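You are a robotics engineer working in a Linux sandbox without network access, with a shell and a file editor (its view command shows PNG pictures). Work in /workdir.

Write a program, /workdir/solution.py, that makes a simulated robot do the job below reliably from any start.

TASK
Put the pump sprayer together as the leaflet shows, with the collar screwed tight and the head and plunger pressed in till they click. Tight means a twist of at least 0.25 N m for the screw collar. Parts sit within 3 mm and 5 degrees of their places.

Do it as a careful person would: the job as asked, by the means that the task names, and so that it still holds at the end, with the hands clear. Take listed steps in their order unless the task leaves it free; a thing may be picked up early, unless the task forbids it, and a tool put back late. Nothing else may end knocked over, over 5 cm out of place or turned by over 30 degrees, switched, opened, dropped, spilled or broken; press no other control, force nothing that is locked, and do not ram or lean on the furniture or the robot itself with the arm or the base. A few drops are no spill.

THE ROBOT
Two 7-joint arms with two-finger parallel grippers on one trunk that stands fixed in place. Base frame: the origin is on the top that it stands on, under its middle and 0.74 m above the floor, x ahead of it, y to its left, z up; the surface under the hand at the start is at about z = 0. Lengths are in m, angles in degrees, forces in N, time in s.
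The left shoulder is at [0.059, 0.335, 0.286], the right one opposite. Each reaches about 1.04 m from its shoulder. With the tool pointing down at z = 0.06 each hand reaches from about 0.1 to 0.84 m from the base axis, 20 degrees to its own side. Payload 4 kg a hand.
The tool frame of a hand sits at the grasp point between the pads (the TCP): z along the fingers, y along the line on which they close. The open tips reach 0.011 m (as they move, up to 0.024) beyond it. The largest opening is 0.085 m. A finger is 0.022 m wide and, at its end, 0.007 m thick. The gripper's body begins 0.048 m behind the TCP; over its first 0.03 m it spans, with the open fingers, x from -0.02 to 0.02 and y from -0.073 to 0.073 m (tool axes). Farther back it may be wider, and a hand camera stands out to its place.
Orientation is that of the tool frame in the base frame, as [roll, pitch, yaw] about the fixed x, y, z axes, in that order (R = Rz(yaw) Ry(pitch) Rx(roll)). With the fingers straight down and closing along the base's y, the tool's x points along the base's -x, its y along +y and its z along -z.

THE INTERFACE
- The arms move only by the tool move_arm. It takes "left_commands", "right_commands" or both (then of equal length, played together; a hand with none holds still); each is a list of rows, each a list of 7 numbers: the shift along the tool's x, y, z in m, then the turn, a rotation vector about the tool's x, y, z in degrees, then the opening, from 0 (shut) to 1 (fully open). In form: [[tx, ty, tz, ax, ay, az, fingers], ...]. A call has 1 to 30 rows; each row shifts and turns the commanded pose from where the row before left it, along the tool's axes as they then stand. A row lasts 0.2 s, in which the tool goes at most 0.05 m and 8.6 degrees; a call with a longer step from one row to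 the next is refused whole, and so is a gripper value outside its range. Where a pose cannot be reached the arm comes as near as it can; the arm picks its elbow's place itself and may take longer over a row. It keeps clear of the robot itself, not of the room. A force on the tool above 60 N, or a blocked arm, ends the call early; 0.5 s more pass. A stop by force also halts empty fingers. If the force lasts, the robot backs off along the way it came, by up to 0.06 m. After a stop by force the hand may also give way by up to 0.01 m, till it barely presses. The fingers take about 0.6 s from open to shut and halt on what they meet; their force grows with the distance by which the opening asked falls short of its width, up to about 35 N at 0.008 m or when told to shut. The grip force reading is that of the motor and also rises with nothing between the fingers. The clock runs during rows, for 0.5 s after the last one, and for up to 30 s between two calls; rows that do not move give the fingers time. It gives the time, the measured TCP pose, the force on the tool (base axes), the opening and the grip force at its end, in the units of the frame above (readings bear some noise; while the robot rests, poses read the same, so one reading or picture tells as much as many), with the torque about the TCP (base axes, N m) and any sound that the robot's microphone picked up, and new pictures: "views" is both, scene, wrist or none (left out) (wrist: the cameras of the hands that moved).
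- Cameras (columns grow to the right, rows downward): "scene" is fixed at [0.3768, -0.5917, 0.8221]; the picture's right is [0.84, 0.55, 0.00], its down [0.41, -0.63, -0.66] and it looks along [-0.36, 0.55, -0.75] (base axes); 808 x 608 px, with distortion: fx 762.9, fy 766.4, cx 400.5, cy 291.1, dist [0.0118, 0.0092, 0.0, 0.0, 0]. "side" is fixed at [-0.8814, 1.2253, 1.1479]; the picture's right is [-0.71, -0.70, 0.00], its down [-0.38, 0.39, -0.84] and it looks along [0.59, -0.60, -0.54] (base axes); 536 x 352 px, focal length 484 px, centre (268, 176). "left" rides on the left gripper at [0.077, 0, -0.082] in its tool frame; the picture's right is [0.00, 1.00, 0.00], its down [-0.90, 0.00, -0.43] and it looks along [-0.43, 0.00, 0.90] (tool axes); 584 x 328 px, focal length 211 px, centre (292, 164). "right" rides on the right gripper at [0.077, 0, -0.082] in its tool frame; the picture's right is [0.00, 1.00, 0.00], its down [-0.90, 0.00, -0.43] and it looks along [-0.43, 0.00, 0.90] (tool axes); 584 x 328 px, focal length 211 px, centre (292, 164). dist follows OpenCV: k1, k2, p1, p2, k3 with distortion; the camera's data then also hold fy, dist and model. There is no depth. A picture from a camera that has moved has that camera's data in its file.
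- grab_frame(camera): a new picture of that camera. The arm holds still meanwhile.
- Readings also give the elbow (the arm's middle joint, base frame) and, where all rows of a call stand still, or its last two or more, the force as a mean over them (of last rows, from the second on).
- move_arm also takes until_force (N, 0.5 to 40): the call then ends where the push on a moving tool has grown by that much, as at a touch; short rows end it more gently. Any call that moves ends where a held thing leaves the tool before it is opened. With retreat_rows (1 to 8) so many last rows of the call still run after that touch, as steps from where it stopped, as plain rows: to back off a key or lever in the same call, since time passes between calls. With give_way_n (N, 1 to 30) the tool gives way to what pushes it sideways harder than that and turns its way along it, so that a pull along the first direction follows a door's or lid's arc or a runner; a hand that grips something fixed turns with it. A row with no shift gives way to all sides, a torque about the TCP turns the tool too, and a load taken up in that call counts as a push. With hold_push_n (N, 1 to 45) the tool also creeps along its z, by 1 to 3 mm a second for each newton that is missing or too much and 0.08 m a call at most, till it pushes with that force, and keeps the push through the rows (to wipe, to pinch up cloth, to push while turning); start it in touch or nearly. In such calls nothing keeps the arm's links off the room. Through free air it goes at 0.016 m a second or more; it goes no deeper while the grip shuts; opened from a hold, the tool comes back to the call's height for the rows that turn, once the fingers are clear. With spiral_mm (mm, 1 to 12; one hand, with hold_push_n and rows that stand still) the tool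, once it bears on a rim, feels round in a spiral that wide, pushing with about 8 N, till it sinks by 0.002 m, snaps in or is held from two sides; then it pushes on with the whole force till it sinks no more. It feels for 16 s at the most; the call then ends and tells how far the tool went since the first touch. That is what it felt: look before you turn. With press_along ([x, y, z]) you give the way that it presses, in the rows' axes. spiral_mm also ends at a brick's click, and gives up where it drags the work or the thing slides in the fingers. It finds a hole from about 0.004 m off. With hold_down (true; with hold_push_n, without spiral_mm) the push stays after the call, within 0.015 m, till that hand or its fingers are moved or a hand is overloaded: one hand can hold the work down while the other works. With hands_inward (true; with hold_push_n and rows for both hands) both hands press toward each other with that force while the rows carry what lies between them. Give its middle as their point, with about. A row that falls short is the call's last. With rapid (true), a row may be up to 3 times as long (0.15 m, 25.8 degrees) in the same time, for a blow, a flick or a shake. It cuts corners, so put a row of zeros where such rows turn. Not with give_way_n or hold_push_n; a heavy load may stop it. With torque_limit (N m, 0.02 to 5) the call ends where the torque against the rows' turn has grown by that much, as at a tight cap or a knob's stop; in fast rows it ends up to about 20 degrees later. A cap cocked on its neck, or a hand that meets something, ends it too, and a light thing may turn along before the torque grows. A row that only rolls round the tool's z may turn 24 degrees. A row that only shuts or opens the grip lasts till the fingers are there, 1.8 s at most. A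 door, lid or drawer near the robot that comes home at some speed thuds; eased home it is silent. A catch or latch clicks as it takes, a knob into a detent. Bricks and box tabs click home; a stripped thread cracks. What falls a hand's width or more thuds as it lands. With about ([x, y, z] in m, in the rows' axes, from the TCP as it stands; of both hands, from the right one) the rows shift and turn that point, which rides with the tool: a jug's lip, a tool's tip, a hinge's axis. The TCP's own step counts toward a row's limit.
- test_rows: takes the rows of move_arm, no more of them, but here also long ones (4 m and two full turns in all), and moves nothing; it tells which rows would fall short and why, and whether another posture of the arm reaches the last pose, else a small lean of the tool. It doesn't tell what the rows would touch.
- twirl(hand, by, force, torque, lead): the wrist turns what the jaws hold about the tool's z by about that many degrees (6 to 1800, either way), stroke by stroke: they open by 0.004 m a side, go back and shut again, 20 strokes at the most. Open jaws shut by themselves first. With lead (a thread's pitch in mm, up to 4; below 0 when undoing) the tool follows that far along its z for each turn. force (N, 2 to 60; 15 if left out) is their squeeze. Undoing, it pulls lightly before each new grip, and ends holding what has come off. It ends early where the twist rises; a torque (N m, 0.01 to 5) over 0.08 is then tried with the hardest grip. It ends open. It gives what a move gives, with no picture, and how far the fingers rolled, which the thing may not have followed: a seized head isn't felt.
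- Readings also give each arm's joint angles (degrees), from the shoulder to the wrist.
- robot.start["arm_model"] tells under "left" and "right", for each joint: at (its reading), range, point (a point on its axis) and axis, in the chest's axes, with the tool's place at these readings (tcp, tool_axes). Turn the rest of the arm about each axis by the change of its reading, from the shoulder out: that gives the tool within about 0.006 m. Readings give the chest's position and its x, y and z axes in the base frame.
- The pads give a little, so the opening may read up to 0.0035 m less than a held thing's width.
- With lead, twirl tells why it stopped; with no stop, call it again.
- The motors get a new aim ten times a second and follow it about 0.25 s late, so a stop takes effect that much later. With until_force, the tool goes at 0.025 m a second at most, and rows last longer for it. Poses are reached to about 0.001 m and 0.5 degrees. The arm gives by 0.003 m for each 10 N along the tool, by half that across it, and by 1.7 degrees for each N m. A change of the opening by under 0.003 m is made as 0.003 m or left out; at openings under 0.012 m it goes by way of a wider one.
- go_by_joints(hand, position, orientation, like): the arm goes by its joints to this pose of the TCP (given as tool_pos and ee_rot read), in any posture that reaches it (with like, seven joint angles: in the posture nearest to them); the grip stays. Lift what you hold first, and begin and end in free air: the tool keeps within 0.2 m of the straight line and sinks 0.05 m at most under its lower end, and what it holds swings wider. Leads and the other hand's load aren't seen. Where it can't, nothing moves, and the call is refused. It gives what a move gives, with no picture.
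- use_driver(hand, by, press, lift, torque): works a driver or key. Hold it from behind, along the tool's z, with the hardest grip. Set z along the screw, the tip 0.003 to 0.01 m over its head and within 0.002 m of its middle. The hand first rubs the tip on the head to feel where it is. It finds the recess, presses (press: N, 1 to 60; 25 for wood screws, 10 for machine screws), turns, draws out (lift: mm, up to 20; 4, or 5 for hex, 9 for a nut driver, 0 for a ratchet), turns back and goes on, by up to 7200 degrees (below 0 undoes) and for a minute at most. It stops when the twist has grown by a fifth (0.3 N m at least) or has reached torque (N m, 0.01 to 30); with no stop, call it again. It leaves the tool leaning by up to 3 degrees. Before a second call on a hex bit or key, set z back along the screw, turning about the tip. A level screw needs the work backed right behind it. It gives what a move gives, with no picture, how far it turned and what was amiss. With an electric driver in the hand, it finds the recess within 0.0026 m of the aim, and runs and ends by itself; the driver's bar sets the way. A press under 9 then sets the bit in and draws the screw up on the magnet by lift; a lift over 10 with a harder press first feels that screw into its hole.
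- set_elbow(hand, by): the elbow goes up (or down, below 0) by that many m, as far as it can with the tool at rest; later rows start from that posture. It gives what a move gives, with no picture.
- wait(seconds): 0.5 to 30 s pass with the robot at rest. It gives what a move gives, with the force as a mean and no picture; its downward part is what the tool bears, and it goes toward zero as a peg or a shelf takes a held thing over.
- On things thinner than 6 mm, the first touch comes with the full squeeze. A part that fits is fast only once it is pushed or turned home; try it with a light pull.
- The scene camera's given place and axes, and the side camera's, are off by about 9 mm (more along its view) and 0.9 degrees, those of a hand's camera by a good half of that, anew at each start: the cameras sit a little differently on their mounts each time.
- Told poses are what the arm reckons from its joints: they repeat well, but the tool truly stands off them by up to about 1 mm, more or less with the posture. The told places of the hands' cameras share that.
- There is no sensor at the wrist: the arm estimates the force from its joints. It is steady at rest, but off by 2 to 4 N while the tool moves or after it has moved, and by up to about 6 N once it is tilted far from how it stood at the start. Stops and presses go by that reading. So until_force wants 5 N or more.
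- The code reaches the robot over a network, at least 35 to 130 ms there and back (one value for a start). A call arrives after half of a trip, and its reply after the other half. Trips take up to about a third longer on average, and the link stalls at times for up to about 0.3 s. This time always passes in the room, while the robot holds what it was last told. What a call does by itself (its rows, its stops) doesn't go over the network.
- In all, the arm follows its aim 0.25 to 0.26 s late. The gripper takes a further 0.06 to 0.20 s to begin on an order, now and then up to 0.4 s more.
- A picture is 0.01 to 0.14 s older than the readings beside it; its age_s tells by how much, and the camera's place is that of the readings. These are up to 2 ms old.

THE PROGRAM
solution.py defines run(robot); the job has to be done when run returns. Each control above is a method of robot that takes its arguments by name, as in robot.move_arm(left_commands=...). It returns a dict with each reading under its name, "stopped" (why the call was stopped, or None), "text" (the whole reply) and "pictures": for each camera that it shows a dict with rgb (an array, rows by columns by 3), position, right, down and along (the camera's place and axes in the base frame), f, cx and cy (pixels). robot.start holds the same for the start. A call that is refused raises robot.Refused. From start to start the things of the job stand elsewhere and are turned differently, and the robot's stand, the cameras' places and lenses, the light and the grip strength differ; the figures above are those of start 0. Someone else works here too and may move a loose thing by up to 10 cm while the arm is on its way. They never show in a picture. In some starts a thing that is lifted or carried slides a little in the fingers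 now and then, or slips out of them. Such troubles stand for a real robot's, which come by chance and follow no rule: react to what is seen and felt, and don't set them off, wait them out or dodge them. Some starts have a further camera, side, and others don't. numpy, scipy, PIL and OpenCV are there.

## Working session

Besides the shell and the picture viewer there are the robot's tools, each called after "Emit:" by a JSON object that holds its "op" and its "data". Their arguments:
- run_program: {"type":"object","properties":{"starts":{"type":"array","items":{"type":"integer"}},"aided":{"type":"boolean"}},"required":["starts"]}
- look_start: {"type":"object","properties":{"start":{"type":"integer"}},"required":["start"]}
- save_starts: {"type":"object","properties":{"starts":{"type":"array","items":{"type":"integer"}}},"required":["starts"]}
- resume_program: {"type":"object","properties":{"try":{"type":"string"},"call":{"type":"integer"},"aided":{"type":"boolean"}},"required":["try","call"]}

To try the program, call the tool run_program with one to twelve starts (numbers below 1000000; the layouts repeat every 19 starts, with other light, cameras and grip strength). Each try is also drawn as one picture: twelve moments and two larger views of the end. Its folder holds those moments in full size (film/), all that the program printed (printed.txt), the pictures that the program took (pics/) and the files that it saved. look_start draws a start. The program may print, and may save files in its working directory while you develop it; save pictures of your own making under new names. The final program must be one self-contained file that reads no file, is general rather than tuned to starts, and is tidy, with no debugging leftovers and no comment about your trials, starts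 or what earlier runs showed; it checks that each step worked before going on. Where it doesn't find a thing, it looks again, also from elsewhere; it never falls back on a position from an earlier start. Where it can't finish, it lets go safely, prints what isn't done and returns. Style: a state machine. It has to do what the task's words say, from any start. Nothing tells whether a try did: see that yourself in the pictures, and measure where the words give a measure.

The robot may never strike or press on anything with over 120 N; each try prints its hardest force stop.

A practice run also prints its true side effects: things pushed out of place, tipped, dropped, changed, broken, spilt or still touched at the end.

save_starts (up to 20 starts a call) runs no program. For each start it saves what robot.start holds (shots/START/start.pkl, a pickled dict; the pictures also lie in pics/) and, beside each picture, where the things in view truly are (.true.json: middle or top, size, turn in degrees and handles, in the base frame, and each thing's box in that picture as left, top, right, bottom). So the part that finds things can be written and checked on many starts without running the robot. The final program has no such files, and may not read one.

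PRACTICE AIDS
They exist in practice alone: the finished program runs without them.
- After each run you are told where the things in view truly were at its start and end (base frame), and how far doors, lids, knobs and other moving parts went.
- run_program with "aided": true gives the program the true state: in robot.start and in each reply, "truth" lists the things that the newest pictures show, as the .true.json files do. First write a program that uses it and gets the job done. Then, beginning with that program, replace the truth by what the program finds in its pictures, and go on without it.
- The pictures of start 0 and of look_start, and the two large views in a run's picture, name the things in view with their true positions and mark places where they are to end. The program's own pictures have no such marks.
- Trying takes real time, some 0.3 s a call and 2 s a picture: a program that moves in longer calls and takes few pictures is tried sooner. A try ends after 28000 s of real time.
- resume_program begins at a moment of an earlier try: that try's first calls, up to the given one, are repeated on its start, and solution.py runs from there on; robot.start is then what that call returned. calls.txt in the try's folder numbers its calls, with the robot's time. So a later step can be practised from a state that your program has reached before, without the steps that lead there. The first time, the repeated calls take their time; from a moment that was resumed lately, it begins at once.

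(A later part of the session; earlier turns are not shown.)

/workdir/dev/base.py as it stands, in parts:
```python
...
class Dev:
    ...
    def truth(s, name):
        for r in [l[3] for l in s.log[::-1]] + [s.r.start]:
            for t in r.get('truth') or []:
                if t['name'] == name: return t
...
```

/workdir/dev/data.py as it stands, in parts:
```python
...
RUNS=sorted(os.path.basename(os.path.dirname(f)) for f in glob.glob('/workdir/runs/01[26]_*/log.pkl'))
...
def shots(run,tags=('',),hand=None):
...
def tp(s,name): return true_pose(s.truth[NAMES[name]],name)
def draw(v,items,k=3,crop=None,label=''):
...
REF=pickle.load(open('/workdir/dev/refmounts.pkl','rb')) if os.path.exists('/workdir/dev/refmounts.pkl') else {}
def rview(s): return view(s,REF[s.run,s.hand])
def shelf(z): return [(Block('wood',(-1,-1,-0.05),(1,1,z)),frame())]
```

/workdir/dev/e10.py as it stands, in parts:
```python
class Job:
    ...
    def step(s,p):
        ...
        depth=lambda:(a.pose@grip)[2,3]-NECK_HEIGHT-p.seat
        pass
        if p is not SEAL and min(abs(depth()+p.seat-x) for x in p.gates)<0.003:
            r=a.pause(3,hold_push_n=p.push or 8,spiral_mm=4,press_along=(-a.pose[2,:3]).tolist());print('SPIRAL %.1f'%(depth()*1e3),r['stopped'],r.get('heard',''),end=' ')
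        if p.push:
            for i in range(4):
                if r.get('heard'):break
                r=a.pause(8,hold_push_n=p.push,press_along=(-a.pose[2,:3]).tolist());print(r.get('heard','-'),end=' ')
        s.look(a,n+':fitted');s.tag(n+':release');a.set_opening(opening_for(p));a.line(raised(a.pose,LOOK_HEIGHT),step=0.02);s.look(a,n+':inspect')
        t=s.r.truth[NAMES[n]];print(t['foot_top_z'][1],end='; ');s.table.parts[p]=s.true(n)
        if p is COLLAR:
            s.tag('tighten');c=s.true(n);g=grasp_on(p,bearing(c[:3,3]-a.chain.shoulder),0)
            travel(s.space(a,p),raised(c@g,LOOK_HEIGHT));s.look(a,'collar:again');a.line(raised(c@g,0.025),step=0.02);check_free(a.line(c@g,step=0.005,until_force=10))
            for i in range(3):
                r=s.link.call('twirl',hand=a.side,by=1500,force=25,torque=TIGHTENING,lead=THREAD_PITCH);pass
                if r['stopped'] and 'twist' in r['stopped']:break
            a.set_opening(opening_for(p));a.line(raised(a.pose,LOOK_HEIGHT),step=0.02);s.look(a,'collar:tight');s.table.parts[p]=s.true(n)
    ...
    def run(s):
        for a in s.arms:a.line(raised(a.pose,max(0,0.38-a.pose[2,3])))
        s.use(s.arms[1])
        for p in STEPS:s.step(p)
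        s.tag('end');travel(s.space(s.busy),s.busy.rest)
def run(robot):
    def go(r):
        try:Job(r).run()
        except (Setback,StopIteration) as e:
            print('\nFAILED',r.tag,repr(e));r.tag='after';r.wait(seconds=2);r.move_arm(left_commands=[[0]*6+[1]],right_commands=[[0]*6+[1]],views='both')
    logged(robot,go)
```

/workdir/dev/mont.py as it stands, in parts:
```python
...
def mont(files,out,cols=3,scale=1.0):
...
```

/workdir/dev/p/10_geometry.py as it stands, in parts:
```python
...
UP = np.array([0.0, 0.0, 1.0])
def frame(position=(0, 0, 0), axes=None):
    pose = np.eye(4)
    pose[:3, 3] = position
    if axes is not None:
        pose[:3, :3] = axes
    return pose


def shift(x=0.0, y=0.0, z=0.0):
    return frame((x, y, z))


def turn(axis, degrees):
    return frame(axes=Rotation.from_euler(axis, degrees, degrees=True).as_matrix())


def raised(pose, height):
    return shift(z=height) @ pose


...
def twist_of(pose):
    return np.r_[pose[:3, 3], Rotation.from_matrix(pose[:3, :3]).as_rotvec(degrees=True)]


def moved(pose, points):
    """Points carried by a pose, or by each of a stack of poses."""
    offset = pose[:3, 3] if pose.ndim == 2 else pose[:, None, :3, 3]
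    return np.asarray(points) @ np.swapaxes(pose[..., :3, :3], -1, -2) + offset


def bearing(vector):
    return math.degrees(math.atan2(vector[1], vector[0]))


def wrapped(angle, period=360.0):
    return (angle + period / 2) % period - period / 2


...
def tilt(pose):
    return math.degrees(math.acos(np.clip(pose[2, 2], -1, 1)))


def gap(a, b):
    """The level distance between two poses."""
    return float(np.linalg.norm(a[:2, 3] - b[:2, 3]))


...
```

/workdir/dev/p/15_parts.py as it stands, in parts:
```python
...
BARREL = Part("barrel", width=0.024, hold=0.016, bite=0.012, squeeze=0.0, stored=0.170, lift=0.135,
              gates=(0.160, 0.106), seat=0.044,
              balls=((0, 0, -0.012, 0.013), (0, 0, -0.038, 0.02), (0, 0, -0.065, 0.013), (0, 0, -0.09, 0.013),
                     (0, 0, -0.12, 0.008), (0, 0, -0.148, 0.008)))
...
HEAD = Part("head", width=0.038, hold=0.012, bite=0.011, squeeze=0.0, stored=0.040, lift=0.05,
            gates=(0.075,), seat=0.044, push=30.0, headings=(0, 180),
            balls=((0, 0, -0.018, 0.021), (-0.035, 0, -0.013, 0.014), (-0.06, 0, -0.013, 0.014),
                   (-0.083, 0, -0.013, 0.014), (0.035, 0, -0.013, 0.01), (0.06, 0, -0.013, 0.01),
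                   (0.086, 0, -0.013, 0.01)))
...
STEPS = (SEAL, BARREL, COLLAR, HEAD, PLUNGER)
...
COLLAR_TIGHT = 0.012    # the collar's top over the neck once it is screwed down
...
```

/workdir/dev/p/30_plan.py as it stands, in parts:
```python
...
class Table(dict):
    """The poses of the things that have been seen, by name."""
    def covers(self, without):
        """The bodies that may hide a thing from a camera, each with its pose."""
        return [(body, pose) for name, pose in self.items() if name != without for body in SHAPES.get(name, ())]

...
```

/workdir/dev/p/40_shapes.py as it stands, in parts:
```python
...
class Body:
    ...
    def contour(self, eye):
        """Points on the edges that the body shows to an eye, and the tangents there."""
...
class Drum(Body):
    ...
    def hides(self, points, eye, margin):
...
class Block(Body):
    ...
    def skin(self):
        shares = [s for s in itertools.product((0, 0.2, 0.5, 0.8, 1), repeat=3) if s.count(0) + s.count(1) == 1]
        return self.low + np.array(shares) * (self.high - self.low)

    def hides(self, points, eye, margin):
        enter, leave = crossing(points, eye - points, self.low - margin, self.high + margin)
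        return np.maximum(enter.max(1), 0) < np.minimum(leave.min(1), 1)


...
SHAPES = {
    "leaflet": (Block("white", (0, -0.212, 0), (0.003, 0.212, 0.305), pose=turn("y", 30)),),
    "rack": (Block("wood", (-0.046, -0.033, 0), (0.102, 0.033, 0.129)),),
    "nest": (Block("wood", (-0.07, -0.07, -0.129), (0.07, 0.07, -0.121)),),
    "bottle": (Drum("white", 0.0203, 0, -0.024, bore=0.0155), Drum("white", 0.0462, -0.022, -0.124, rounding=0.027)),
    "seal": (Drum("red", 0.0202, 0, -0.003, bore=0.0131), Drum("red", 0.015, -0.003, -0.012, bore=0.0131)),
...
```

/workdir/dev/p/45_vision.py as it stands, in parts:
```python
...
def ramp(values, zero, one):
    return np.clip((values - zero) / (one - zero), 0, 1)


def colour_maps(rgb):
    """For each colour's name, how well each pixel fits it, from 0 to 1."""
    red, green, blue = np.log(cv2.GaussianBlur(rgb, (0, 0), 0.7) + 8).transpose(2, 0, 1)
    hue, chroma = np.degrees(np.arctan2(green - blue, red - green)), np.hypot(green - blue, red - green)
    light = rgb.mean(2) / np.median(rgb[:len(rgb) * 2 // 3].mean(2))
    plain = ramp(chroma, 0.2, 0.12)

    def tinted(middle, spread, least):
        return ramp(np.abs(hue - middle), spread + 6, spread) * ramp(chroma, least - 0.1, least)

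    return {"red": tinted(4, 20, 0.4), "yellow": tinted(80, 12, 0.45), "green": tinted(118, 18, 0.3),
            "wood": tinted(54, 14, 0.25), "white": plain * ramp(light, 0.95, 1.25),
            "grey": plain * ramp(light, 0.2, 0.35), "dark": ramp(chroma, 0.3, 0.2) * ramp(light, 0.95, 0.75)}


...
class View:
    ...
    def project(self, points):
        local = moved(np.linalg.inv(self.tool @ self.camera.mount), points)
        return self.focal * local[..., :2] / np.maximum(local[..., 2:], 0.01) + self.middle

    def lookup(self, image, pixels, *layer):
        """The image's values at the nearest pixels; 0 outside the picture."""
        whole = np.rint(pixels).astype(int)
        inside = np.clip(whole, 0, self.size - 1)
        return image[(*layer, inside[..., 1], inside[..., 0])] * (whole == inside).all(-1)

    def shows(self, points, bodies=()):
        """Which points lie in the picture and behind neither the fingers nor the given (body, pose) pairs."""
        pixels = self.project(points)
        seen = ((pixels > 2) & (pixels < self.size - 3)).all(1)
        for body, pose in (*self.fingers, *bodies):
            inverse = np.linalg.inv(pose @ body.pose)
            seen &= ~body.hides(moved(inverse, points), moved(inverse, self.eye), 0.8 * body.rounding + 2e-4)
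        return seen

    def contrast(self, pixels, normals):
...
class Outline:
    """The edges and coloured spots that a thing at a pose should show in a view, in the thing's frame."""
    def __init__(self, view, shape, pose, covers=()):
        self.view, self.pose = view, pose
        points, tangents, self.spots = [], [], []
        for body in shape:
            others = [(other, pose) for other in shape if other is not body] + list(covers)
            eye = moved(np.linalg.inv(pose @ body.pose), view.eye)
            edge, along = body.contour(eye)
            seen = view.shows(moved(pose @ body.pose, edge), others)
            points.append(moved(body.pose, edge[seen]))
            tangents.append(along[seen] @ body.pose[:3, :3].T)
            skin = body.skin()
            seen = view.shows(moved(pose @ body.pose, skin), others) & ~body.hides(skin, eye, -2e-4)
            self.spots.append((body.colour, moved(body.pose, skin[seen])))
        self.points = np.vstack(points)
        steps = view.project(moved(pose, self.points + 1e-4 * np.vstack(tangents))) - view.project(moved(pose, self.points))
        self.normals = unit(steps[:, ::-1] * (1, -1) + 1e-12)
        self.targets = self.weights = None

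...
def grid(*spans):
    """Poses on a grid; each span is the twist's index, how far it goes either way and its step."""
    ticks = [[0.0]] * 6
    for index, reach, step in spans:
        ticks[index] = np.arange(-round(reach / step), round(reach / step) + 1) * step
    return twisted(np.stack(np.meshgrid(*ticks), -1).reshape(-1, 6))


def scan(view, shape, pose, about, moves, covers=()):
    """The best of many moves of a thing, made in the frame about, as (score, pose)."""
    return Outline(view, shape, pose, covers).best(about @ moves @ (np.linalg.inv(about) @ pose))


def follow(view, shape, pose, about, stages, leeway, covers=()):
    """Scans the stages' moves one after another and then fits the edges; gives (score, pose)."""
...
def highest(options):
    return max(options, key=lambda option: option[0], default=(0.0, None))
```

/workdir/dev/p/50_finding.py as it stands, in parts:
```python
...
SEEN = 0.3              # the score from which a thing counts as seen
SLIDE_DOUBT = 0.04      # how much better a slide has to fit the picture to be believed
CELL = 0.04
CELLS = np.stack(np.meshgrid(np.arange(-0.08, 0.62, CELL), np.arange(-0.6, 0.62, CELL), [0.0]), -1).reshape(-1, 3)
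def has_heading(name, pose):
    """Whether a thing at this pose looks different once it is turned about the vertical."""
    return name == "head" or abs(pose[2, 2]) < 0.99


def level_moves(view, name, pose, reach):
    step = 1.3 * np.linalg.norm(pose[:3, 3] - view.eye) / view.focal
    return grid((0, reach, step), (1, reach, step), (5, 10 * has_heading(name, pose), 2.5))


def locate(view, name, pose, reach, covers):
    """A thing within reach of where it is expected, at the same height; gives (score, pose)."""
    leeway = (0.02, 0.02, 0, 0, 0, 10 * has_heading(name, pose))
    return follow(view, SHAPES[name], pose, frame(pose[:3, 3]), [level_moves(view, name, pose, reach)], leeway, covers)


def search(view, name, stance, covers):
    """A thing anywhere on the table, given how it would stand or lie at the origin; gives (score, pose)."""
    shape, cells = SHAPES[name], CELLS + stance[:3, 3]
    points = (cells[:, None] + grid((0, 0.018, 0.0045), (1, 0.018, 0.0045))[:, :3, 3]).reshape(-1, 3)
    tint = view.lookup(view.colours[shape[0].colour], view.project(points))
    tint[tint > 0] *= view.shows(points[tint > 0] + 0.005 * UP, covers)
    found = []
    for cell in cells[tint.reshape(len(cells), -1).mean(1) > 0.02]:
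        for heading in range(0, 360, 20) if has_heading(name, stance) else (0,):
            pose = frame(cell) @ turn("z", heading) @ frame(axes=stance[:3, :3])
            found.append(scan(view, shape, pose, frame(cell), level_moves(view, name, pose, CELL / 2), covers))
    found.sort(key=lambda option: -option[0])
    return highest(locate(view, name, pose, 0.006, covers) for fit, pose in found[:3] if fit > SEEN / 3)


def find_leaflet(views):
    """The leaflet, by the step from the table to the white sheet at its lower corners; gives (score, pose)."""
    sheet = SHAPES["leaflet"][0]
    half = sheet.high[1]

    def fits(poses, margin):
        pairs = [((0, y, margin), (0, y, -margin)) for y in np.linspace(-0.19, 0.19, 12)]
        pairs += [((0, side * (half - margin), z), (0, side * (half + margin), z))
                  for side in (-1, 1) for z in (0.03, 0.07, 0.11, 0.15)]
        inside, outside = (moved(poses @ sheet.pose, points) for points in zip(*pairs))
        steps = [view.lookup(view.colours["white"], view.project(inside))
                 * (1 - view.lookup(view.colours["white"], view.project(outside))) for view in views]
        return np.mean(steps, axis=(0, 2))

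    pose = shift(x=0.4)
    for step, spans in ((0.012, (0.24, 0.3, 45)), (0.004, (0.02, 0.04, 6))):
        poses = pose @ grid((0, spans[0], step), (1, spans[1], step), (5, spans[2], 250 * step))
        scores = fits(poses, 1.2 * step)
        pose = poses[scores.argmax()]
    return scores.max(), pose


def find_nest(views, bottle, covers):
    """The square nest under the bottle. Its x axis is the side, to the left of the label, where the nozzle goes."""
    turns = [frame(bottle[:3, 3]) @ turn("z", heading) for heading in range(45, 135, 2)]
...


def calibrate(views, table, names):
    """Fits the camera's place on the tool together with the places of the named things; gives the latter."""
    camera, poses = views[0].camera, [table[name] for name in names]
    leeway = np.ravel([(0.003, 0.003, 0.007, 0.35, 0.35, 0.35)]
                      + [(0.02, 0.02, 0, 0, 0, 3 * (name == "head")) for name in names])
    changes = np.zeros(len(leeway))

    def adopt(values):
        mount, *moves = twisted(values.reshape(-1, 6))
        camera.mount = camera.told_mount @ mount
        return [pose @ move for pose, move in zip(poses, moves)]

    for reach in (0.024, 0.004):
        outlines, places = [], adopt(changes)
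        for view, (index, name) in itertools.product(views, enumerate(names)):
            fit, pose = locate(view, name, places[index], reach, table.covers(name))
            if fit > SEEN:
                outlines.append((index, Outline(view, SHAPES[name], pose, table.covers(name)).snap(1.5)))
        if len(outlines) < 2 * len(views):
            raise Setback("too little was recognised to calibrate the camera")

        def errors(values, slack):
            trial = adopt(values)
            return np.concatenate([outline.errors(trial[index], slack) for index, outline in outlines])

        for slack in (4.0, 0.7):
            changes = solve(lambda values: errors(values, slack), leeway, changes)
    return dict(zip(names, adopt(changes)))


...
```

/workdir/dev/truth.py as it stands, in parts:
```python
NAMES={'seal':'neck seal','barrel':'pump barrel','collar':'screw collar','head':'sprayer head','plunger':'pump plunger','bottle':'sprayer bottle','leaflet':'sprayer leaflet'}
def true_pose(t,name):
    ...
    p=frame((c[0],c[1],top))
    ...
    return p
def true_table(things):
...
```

```bash
cd /workdir; python - <<'E'
p='dev/p/50_finding.py';s=open(p).read()
a=s.index('def search(');b=s.index('def find_leaflet')
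s=s[:a]+'''def candidates(view, name, stance, covers):
    """The likeliest places of a thing on the whole table, given how it would stand or lie at the origin."""
    shape, cells = SHAPES[name], CELLS + stance[:3, 3]
    points = (cells[:, None] + grid((0, 0.018, 0.0045), (1, 0.018, 0.0045))[:, :3, 3]).reshape(-1, 3)
    tint = view.lookup(view.colours[shape[0].colour], view.project(points))
    tint[tint > 0] *= view.shows(points[tint > 0] + 0.005 * UP, covers)
    found = []
    for cell in cells[tint.reshape(len(cells), -1).mean(1) > 0.02]:
        headings = range(0, 360, 20) if has_heading(name, stance) else (0,)
        poses = [frame(cell) @ turn("z", heading) @ frame(axes=stance[:3, :3]) for heading in headings]
        moves = level_moves(view, name, stance @ frame(), CELL / 2, cell)
        found.append(highest(scan(view, shape, pose, frame(cell), moves, covers) for pose in poses))
    found.sort(key=lambda option: -option[0])
    return [locate(view, name, pose, 0.006, covers)[1] for fit, pose in found[:4] if fit > SEEN / 2]


def search(views, name, stances, covers):
    """A thing anywhere on the table, judged by the two views that show it best; gives (score, pose)."""
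    found = []
    for view in views:
        for pose in (pose for stance in stances for pose in candidates(view, name, stance, covers)):
            fits = sorted(locate(other, name, pose, 0.003, covers)[0] for other in views)
            found.append((np.mean(fits[-2:]), pose))
        if highest(found)[0] > SURE:
            break
    return highest(found)


'''+s[b:]
s=s.replace('''def level_moves(view, name, pose, reach):
    step = 1.3 * np.linalg.norm(pose[:3, 3] - view.eye) / view.focal
''','''def level_moves(view, name, pose, reach):
    step = 1.3 * np.linalg.norm(pose[:3, 3] - view.eye) / view.focal
''').replace("level_moves(view, name, stance @ frame(), CELL / 2, cell)","level_moves(view, name, poses[0], CELL / 2)")
s=s.replace("SLIDE_DOUBT = 0.04 ","SURE = 0.55             # the score at which a search ends early\nSLIDE_DOUBT = 0.04 ")
s=s.replace("if len(outlines) < 2 * len(views):","if len(outlines) < len(views) - 1:")
open(p,'w').write(s)
p='dev/p/45_vision.py';s=open(p).read()
s=s.replace('''"grey": plain * ramp(light, 0.2, 0.35), "dark"''','''"grey": plain * ramp(light, 0.2, 0.35) * ramp(light, 1.65, 1.4),
            "dark"''')
open(p,'w').write(s)
E
cat > dev/t_search.py <<'E'
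exec(open('/workdir/dev/data.py').read())
def one(run):
    S=shots(run,('overview','cal'),'right')[:7];V=[view(s) for s in S];s=S[0];o=[];t0=time.time()
    T=Table();f,T['bottle']=search(V[:1],'bottle',[shift(z=0.129)],[]);o.append('bot %.2f'%f)
    T.update(calibrate(V,T,['bottle']))
    f,T['leaflet']=find_leaflet(V);e=twist_of(np.linalg.inv(tp(s,'leaflet'))@T['leaflet'])
    o.append('leaf %.2f %2.0f %2.0f %2.0f'%(f,e[0]*1e3,e[1]*1e3,e[5]))
    f,T['nest']=find_nest(V,T['bottle'],T.covers('nest'));o.append('nest %.2f %4.1f'%(f,bearing(T['nest'][:3,0])-90))
    F={}
    for p in STEPS:
        n=p.name;F[n],T[n]=search(V,n,[shift(z=p.stored)],T.covers(n)+(shelf(0.129) if p.stored>0.13 else []))
    T['rack']=frame(T['plunger'][:3,3]*(1,1,0))@turn('z',bearing(T['barrel'][:3,3]-T['plunger'][:3,3]))
    names=['bottle']+[p.name for p in STEPS];T.update(calibrate(V,T,names))
    for n in names:o.append('%s %.2f %4.1f'%(n[:3],F.get(n,0),gap(T[n],tp(s,n))*1e3))
    X=np.array([[0,0,0.02,1]]).T;d=(REF[run,'right']@np.linalg.inv(s.cam.mount)@X-X)[:3,0]*1e3
    return run[9:].ljust(3)+'|'.join(o)+' %s t%.0f'%(d.round(1),time.time()-t0)
if __name__=='__main__':
    for r in Pool(2).imap(one,RUNS):print(r)
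E
export OMP_NUM_THREADS=1; time python dev/t_search.py
```

```text
0  bot 0.63|leaf 0.65 -2 -2  1|nest 0.31  0.2|bot 0.00  0.5|sea 1.00  1.1|bar 0.69 486.9|col 0.96  0.7|hea 0.79  0.9|plu 0.72  0.5 [-0.4 -0.5 -0.3] t40
1  bot 0.81|leaf 0.61 -2 -1 -0|nest 0.26  0.1|bot 0.00  0.3|sea 1.00  0.5|bar 0.56 330.2|col 0.94  1.9|hea 0.75  1.1|plu 0.81  0.6 [-0.   0.  -0.6] t32
11 bot 0.78|leaf 0.65 -2 -5  0|nest 0.25 -0.2|bot 0.00  0.6|sea 1.00  0.2|bar 0.55 367.8|col 0.89  0.9|hea 0.79  1.7|plu 0.81  0.7 [-0.1  0.1 -0.4] t48
12 bot 0.55|leaf 0.64 -2 -3  1|nest 0.36  0.4|bot 0.00  1.0|sea 1.00  2.5|bar 0.53  3.4|col 0.95  2.4|hea 0.77  0.9|plu 0.83  2.2 [ 0.6 -0.4 -0.5] t49
13 bot 0.74|leaf 0.61 -2  3  1|nest 0.29 -3.8|bot 0.00  1.8|sea 1.00  3.7|bar 0.53 767.5|col 0.91  3.0|hea 0.78  3.5|plu 0.84  3.7 [ 0.6 -0.1  0.3] t47
2  bot 0.66|leaf 0.58 -1 -2  0|nest 0.36  0.0|bot 0.00  0.3|sea 1.00  0.5|bar 0.51  0.5|col 0.92  0.5|hea 0.73  1.0|plu 0.77  0.5 [-0.4 -0.1 -0.1] t48
3  bot 0.76|leaf 0.56 -3  1 -0|nest 0.27  0.2|bot 0.00  0.0|sea 1.00  0.8|bar 0.56  1.4|col 0.90  0.9|hea 0.75  0.5|plu 0.79  0.3 [ 0.1 -0.  -0.9] t39
4  bot 0.76|leaf 0.53 -1 -2  0|nest 0.28 -8.4|bot 0.00  0.1|sea 1.00  0.8|bar 0.57  0.9|col 0.94  0.5|hea 0.78  0.5|plu 0.77  0.3 [ 0.1 -0.3 -0.7] t28
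6  bot 0.83|leaf 0.63 -3  1  1|nest 0.24 -3.9|bot 0.00  0.6|sea 1.00  1.1|bar 0.58  2.9|col 0.89  0.9|hea 0.74  2.2|plu 0.80  2.4 [-0.5 -0.2 -0.2] t31
7  bot 0.81|leaf 0.48 -0  2 -0|nest 0.25 -10.6|bot 0.00  0.2|sea 1.00  0.6|bar 0.53  0.8|col 0.94  0.3|hea 0.79  1.1|plu 0.77  0.2 [ 0.  -0.1 -0.7] t50
8  bot 0.61|leaf 0.63 -4 -3  0|nest 0.30 -0.4|bot 0.00  0.3|sea 1.00  1.2|bar 0.52  2.0|col 0.96  1.4|hea 0.75  1.2|plu 0.62  1.6 [ 0.  -0.3 -0.4] t49
9  bot 0.74|leaf 0.57 -1  0 -0|nest 0.27  0.0|bot 0.00  0.4|sea 1.00  1.0|bar 0.62  0.9|col 0.93  0.8|hea 0.77  0.6|plu 0.90  0.9 [-0.3 -0.2  0.5] t29
15 bot 0.72|leaf 0.59 -5 -2  0|nest 0.26  4.8|bot 0.00  0.7|sea 1.00  0.8|bar 0.61  1.8|col 0.92  0.8|hea 0.77  0.5|plu 0.88  1.0 [-0.   0.  -0.5] t28
16 bot 0.79|leaf 0.68 -3 -0  0|nest 0.25 12.0|bot 0.00  0.1|sea 1.00  1.1|bar 0.62 238.1|col 0.91  1.1|hea 0.74  0.8|plu 0.82  0.6 [ 0.2  0.2 -0.9] t33
17 bot 0.75|leaf 0.56 -3  1  0|nest 0.30  0.3|bot 0.00  0.5|sea 1.00  1.9|bar 0.53  2.1|col 0.91  0.8|hea 0.75  1.0|plu 0.79  1.2 [-0.1 -0.  -0.5] t49
18 bot 0.77|leaf 0.48 -1  3  0|nest 0.26 -0.1|bot 0.00  0.3|sea 1.00  0.6|bar 0.48  0.6|col 0.94  0.6|hea 0.75  0.4|plu 0.80  0.3 [ 0.1  0.2 -0.5] t48
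19 bot 0.89|leaf 0.69 -2 -2  1|nest 0.36  0.3|bot 0.00  0.4|sea 1.00  1.8|bar 0.72 486.9|col 0.95  1.5|hea 0.72  1.3|plu 0.76  1.6 [-0.  -0.2 -0. ] t39
24 bot 0.80|leaf 0.61 -1  2 -1|nest 0.25 -0.4|bot 0.00  0.5|sea 1.00  1.3|bar 0.58  2.2|col 0.93  2.5|hea 0.75  2.9|plu 0.80  1.7 [ 0.1  0.2 -0.6] t28
26 bot 0.80|leaf 0.50 -0  2 -1|nest 0.24 -7.1|bot 0.00  0.5|sea 0.99  0.6|bar 0.65 359.6|col 0.89  0.4|hea 0.77  0.1|plu 0.83  0.8 [ 0.6 -0.4 -1.1] t31
27 bot 0.82|leaf 0.65  0  1  0|nest 0.28  0.4|bot 0.00  0.9|sea 1.00  2.6|bar 0.57 286.4|col 0.93  2.5|hea 0.74  3.7|plu 0.79  2.1 [ 0.5  0.5 -0.6] t32
30 bot 0.77|leaf 0.68 -2  3  0|nest 0.25 -9.8|bot 0.00  0.2|sea 0.98  1.2|bar 0.55 457.2|col 0.87  0.6|hea 0.76  1.5|plu 0.81  1.3 [ 0.1 -0.2 -0.1] t35
33 bot 0.62|leaf 0.56  0  3  0|nest 0.23 -11.6|bot 0.00  0.4|sea 0.98  1.4|bar 0.65  2.1|col 0.86  0.8|hea 0.75  0.1|plu 0.84  1.0 [ 0.3 -0.  -0.6] t29
46 bot 0.63|leaf 0.60  0 -3  1|nest 0.27  0.4|bot 0.00  0.2|sea 0.99  2.2|bar 0.61  2.2|col 0.95  1.1|hea 0.78  1.6|plu 0.73  1.3 [-0.2 -0.1 -0.6] t27
49 bot 0.80|leaf 0.66 -2 -1  0|nest 0.27 -0.1|bot 0.00  0.7|sea 1.00  1.0|bar 0.55  2.3|col 0.90  1.7|hea 0.77  2.4|plu 0.80  1.1 [-1.4  0.2 -1.7] t29
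real	7m34.991s
user	14m48.819s
sys	0m4.281s
```

```bash
cd /workdir; cat > /tmp/nest.py <<'E'
exec(open('/workdir/dev/data.py').read())
S=shots('012_start8',('overview','cal'),'right')[:7];ims=[]
for s in (S[0],S[3],S[4],S[6]):
    v=rview(s);b=tp(s,'bottle');o=Outline(v,SHAPES['nest'],b,Table(bottle=b).covers(''))
    ims.append(draw(v,[o],3,170))
mont(ims,'/workdir/v/a.png',4)
import cProfile,pstats
V=[view(s) for s in S];T=true_table(S[0].truth.values());names=['bottle']+[p.name for p in STEPS]
cProfile.run('calibrate(V,T,names)','/tmp/prof');pstats.Stats('/tmp/prof').sort_stats('cumtime').print_stats(22)
E
python /tmp/nest.py | cut -c1-140 | tail -30
```

```text
         8661366 function calls (8659579 primitive calls) in 10.698 seconds

   Ordered by: cumulative time
   List reduced from 284 to 22 due to restriction <22>

   ncalls  tottime  percall  cumtime  percall filename:lineno(function)
        1    0.000    0.000   10.698   10.698 {built-in method builtins.exec}
        1    0.000    0.000   10.698   10.698 <string>:1(<module>)
        1    0.002    0.002   10.698   10.698 <string>:85(calibrate)
       84    0.001    0.000    8.814    0.105 <string>:22(locate)
       84    0.001    0.000    8.782    0.105 <string>:190(follow)
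      480    0.066    0.000    8.064    0.017 <string>:88(__init__)
     3000    0.396    0.000    6.237    0.002 <string>:70(shows)
       84    0.007    0.000    5.309    0.063 <string>:156(refine)
    50764    0.748    0.000    2.752    0.000 <string>:69(hides)
       84    0.008    0.000    2.033    0.024 <string>:185(scan)
      194    0.003    0.000    1.794    0.009 <string>:143(solve)
   306144    1.281    0.000    1.680    0.000 <string>:63(moved)
       84    0.001    0.000    1.440    0.017 <string>:173(score)
     6154    0.020    0.000    1.359    0.000 <string>:148(residuals)
      194    0.045    0.000    1.271    0.007 {built-in method scipy.optimize._minpack._lmder}
    83604    0.586    0.000    1.262    0.000 <string>:21(crossing)
```

View /workdir/v/a.png

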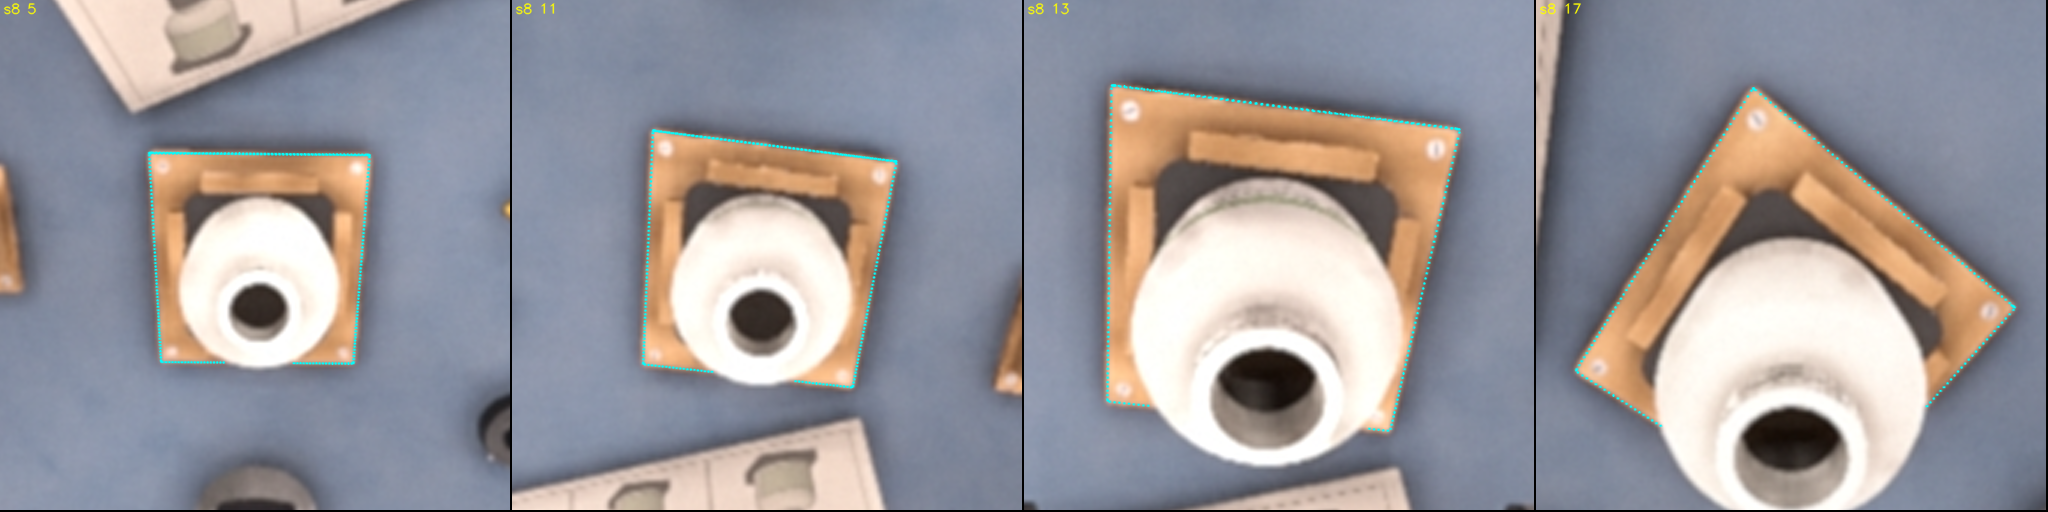

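```bash
cd /workdir; python - <<'E'
p='dev/p/40_shapes.py';s=open(p).read()
s=s.replace("itertools.product((0, 0.2, 0.5, 0.8, 1), repeat=3)","itertools.product((0, 0.06, 0.35, 0.65, 0.94, 1), repeat=3)")
open(p,'w').write(s)
p='dev/p/45_vision.py';s=open(p).read()
s=s.replace('''        for body, pose in (*self.fingers, *bodies):
            inverse = np.linalg.inv(pose @ body.pose)
            seen &= ~body.hides(moved(inverse, points), moved(inverse, self.eye), 0.8 * body.rounding + 2e-4)
        return seen
''','''        for body, pose in (*self.fingers, *bodies) if seen.any() else ():
            local = moved(np.linalg.inv(pose @ body.pose), np.vstack([points, self.eye]))
            seen &= ~body.hides(local[:-1], local[-1], 0.8 * body.rounding + 2e-4)
        return seen
''')
s=s.replace('''            edge, along = body.contour(eye)
            seen = view.shows(moved(pose @ body.pose, edge), others)
            points.append(moved(body.pose, edge[seen]))
            tangents.append(along[seen] @ body.pose[:3, :3].T)
            skin = body.skin()
            seen = view.shows(moved(pose @ body.pose, skin), others) & ~body.hides(skin, eye, -2e-4)
            self.spots.append((body.colour, moved(body.pose, skin[seen])))
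''','''            (edge, along), skin = body.contour(eye), body.skin()
            skin = skin[~body.hides(skin, eye, -2e-4)]
            edge_seen, skin_seen = np.split(view.shows(moved(pose @ body.pose, np.r_[edge, skin]), others), [len(edge)])
            points.append(moved(body.pose, edge[edge_seen]))
            tangents.append(along[edge_seen] @ body.pose[:3, :3].T)
            self.spots.append((body.colour, moved(body.pose, skin[skin_seen])))
''')
open(p,'w').write(s)
p='dev/p/50_finding.py';s=open(p).read()
s=s.replace('''def candidates(view, name, stance, covers):
    """The likeliest places of a thing on the whole table, given how it would stand or lie at the origin."""
    shape, cells = SHAPES[name], CELLS + stance[:3, 3]''','''def candidates(view, name, stance, covers, cells):
    """The likeliest places of a thing in these cells of the table, given how it would stand or lie at the origin."""
    shape, cells = SHAPES[name], cells + stance[:3, 3]''')
s=s.replace("def search(views, name, stances, covers):","def search(views, name, stances, covers, cells=CELLS):").replace("candidates(view, name, stance, covers))","candidates(view, name, stance, covers, cells))")
s+='''

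def sighting(view, part, seat, covers):
    """How a part sits on the bottle, given its pose if it were home; gives (score, pose)."""
    about, spin = seat @ shift(z=-part.hold), 3.0 if part is HEAD else 0.0
    heights = shift(z=0.012) @ grid((0, 0.002, 0.001), (1, 0.002, 0.001), (2, 0.018, 6e-4))
    tilts = grid((3, 15, 1), (4, 15, 1), (5, 4 * spin, 2))
    level = follow(view, SHAPES[part.name], seat, about, [heights], (8e-4, 8e-4, 0.01, 1, 1, spin), covers)
    cocked = follow(view, SHAPES[part.name], seat, about, [heights, tilts], (0.002, 0.002, 0.01, 6, 6, spin), covers)
    return highest([(level[0] + SLIDE_DOUBT, level[1]), cocked])
'''
open(p,'w').write(s)
s=open('dev/t_search.py').read()
s=s.replace("(shelf(0.129) if p.stored>0.13 else []))","(shelf(0.129) if p.stored>0.13 else []),CELLS if p is not BARREL else CELLS[np.linalg.norm(CELLS[:,:2]-T['plunger'][:2,3],axis=1)<0.1])").replace("for p in STEPS:\n        n=p.name;F","for p in STEPS[::-1]:\n        n=p.name;F").replace("imap(one,RUNS)","imap(one,RUNS[::2])")
open('dev/t_search.py','w').write(s)
E
cat > dev/t_sight.py <<'E'
exec(open('/workdir/dev/data.py').read())
PN={p.name:p for p in STEPS}
def one(run):
    out=[]
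    for s in shots(run,(':inspect',':tight')):
        v=rview(s);n=s.tag.split(':')[0];p=PN[n];b=tp(s,'bottle')
        T=Table(bottle=b,**{q.name:tp(s,q.name) for q in STEPS[:STEPS.index(p)]})
        t=time.time();f,q=sighting(v,p,raised(b,COLLAR_TIGHT if 'tight' in s.tag else p.seat),T.covers(n));tr=s.truth[NAMES[n]];g=tp(s,n)
        out.append((s.tag,run[9:],f,(q[2,3]-g[2,3])*1e3,gap(q,g)*1e3,tilt(q),tr['tilt'],g[2,3],wrapped(bearing(q[:3,0])-bearing(g[:3,0])) if p is HEAD else 0,time.time()-t))
    return out
if __name__=='__main__':
    R=[x for r in Pool(2).map(one,RUNS,1) for x in r]
    for tag in sorted({x[0] for x in R}):
        a=np.array([x[2:] for x in R if x[0]==tag]);print(tag,len(a),'score',np.sort(a[:,0])[[0,1,len(a)//2]].round(2),'dz',np.sort(a[:,1])[[0,1,len(a)//2,-2,-1]].round(1),'xy',np.sort(a[:,2])[[len(a)//2,-2,-1]].round(1),'tilt',np.sort(a[:,3])[[len(a)//2,-2,-1]].round(1),'yaw',abs(a[:,6]).max().round(1),'t',a[:,7].max().round(1))
    for x in R:
        if abs(x[3])>1.6 or x[5]>2.5 or x[6]>1:print(x[:2],np.array(x[2:]).round(3))
E
export OMP_NUM_THREADS=1; time python dev/t_search.py; time python dev/t_sight.py
```

```text
0  bot 0.63|leaf 0.65 -2 -2  1|nest 0.46  0.2|bot 0.00  0.5|sea 1.00  1.2|bar 0.50  1.7|col 0.96  0.8|hea 0.80  0.9|plu 0.72  0.6 [-0.2 -0.4 -0.5] t19
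11 bot 0.78|leaf 0.65 -2 -5  0|nest 0.42 -0.2|bot 0.00  0.6|sea 1.00  0.2|bar 0.55  1.2|col 0.89  0.9|hea 0.78  1.8|plu 0.81  0.7 [ 0.   0.1 -0.5] t17
13 bot 0.74|leaf 0.61 -2  3  1|nest 0.44  0.6|bot 0.00  1.8|sea 1.00  3.8|bar 0.45  4.4|col 0.91  3.0|hea 0.79  3.5|plu 0.84  3.5 [ 0.8 -0.   0.3] t18
3  bot 0.76|leaf 0.56 -3  1 -0|nest 0.41  0.2|bot 0.00  0.0|sea 1.00  0.8|bar 0.56  1.4|col 0.90  0.9|hea 0.77  0.5|plu 0.79  0.3 [ 0.1 -0.  -0.9] t16
6  bot 0.83|leaf 0.63 -3  1  1|nest 0.40  0.4|bot 0.00  0.6|sea 1.00  1.1|bar 0.58  2.9|col 0.89  0.9|hea 0.75  2.2|plu 0.80  2.4 [-0.5 -0.2 -0.2] t16
8  bot 0.61|leaf 0.63 -4 -3  0|nest 0.43 -0.4|bot 0.00  0.3|sea 1.00  1.2|bar 0.53  2.0|col 0.96  1.4|hea 0.76  1.2|plu 0.62  1.6 [ 0.  -0.3 -0.4] t18
15 bot 0.72|leaf 0.59 -5 -2  0|nest 0.40 -0.1|bot 0.00  0.7|sea 1.00  0.8|bar 0.63  1.8|col 0.92  0.8|hea 0.78  0.5|plu 0.88  1.0 [-0.   0.  -0.5] t15
17 bot 0.75|leaf 0.56 -3  1  0|nest 0.42  0.3|bot 0.00  0.5|sea 1.00  1.9|bar 0.54  2.1|col 0.91  0.8|hea 0.75  1.0|plu 0.79  1.2 [-0.1 -0.  -0.5] t19
19 bot 0.89|leaf 0.69 -2 -2  1|nest 0.42  0.3|bot 0.00  0.4|sea 1.00  1.8|bar 0.56  2.7|col 0.95  1.6|hea 0.71  1.5|plu 0.76  1.6 [ 0.2 -0.2 -0.3] t17
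26 bot 0.80|leaf 0.50 -0  2 -1|nest 0.41 -0.1|bot 0.00  0.5|sea 0.99  0.6|bar 0.52  1.5|col 0.89  0.3|hea 0.78  0.0|plu 0.83  0.9 [ 0.6 -0.3 -1.1] t18
30 bot 0.77|leaf 0.68 -2  3  0|nest 0.40  0.3|bot 0.00  0.2|sea 0.98  1.1|bar 0.55  1.8|col 0.87  0.8|hea 0.76  1.6|plu 0.81  1.2 [ 0.3 -0.2 -0.4] t19
46 bot 0.63|leaf 0.60  0 -3  1|nest 0.38  0.4|bot 0.00  0.2|sea 0.99  2.2|bar 0.61  2.2|col 0.95  1.1|hea 0.80  1.6|plu 0.73  1.3 [-0.2 -0.1 -0.6] t18
barrel:inspect 20 score [0.04 0.63 0.79] dz [ -6.2  -3.2   1.1   2.8 136.1] xy [  0.8   1.3 107.9] tilt [0.4 3.  3.1] yaw 0.0 t 0.2
collar:inspect 20 score [0.1  0.75 0.82] dz [ -1.4  -1.1  -0.4   0.7 125.9] xy [  0.6   1.  140.8] tilt [0.5 1.8 3. ] yaw 0.0 t 0.1
collar:tight 20 score [0.04 0.73 0.83] dz [-1.7 -1.6 -0.5  0.2 75. ] xy [  0.5   1.3 142.4] tilt [0.3 0.6 0.6] yaw 0.0 t 0.1
head:inspect 19 score [0.04 0.83 0.9 ] dz [-9.  -4.7 -2.1 -0.1 82. ] xy [  0.6   1.5 116.7] tilt [0.3 0.6 0.6] yaw 4.0 t 0.9
plunger:inspect 19 score [0.04 0.17 1.04] dz [-78.   -0.5   1.5   3.  175. ] xy [ 0.8 39.9 79.3] tilt [0.3 0.4 0.5] yaw 0.0 t 0.2
seal:inspect 22 score [0.04 0.04 0.8 ] dz [-12.   -3.8  -0.4   1.7  78.8] xy [ 0.7  3.  25. ] tilt [0.2 2.2 2.6] yaw 0.0 t 0.1
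('seal:inspect', '1') [ 0.946 -3.755  1.227  2.556  0.     0.133  0.     0.101]
('barrel:inspect', '1') [0.885 1.435 0.803 3.009 0.    0.173 0.    0.144]
('plunger:inspect', '1') [1.031 1.996 0.639 0.412 0.    0.201 0.    0.143]
('seal:inspect', '11') [ 0.04  -2.329  2.967  0.403 90.     0.139  0.     0.089]
('barrel:inspect', '11') [  0.04  136.105 107.892   0.371  83.      0.052   0.      0.12 ]
('collar:inspect', '11') [  0.099 125.865 140.755   0.061  90.      0.054   0.      0.129]
('collar:tight', '11') [  0.04   75.    142.369   0.     90.      0.06    0.      0.019]
('head:inspect', '11') [  0.04   82.    116.727   0.     36.      0.085   4.      0.04 ]
('plunger:inspect', '11') [  0.167 174.953  79.263   0.286  92.      0.042   0.      0.149]
('barrel:inspect', '12') [0.85  2.769 1.302 2.28  0.    0.173 0.    0.146]
('seal:inspect', '13') [0.8   1.741 0.803 0.231 0.    0.133 0.    0.103]
('head:inspect', '13') [ 0.878 -1.63   0.693  0.505  1.     0.174 -0.124  0.619]
('plunger:inspect', '13') [1.022 2.103 1.339 0.461 0.    0.201 0.    0.124]
('barrel:inspect', '2') [ 0.721 -6.192  0.379  0.724  0.     0.173  0.     0.156]
('head:inspect', '2') [ 0.898 -2.314  0.718  0.424  1.     0.174 -0.406  0.691]
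('head:inspect', '3') [ 0.908 -2.581  0.377  0.354  1.     0.174  0.429  0.67 ]
('barrel:inspect', '4') [ 0.841 -3.245  0.755  0.305  0.     0.173  0.     0.15 ]
('head:inspect', '4') [ 0.904 -2.528  0.345  0.411  1.     0.174 -0.109  0.65 ]
('plunger:inspect', '4') [1.006 1.903 1.106 0.081 0.    0.201 0.    0.127]
('collar:tight', '6') [ 0.872 -1.724  0.579  0.064  0.     0.141  0.     0.116]
('head:inspect', '6') [ 0.895 -1.763  1.26   0.291  1.     0.173 -0.077  0.819]
('barrel:inspect', '7') [0.698 1.665 0.707 0.349 0.    0.173 0.    0.137]
('head:inspect', '7') [ 0.844 -9.03   1.275  0.612  4.     0.188 -0.467  0.742]
('plunger:inspect', '7') [ 1.033 -0.505  0.787  0.171  2.     0.21   0.     0.13 ]
('seal:inspect', '8') [ 0.04  78.758 25.047  0.021 36.     0.046  0.     0.078]
('plunger:inspect', '8') [1.026 1.671 1.561 0.204 0.    0.2   0.    0.148]
('barrel:inspect', '9') [0.767 2.32  0.889 3.107 0.    0.173 0.    0.152]
('collar:inspect', '9') [ 0.745 -1.037  0.491  2.966  0.     0.15   0.     0.145]
('head:inspect', '9') [ 0.91  -1.705  0.445  0.298  1.     0.173 -0.002  0.785]
('head:inspect', '16') [ 0.872 -3.231  1.521  0.344  1.     0.174  0.349  0.64 ]
('seal:inspect', '17') [  0.731 -12.02    0.042   2.233  13.      0.144   0.      0.11 ]
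('head:inspect', '17') [ 0.909 -2.877  0.711  0.356  1.     0.174 -0.305  0.826]
('plunger:inspect', '17') [1.037 2.158 1.021 0.386 0.    0.201 0.    0.125]
('head:inspect', '18') [ 0.883 -1.657  0.247  0.607  1.     0.174 -0.163  0.633]
('head:inspect', '19') [ 0.9   -1.952  1.182  0.173  1.     0.174 -0.147  0.682]
('plunger:inspect', '19') [1.04  2.957 1.682 0.371 0.    0.201 0.    0.129]
('head:inspect', '24') [ 0.896 -2.056  0.919  0.277  1.     0.173 -0.299  0.632]
('seal:inspect', '27') [ 0.909 -2.849  0.696  0.081  0.     0.133  0.     0.093]
('head:inspect', '27') [ 0.9   -2.516  0.288  0.298  1.     0.174 -0.497  0.599]
('plunger:inspect', '27') [1.04  1.624 0.421 0.202 0.    0.201 0.    0.137]
('head:inspect', '33') [ 0.83  -4.723  0.608  0.289  2.     0.175  0.472  0.856]
('plunger:inspect', '33') [1.04  2.606 1.159 0.426 0.    0.201 0.    0.128]
('head:inspect', '49') [ 0.904 -2.577  0.476  0.04   1.     0.173 -0.069  0.679]
('plunger:inspect', '49') [  0.04  -78.032  39.852   0.072  50.      0.259   0.      0.12 ]
real	1m49.866s
user	3m31.840s
sys	0m1.642s

real	0m16.497s
user	0m29.091s
sys	0m2.197s
```

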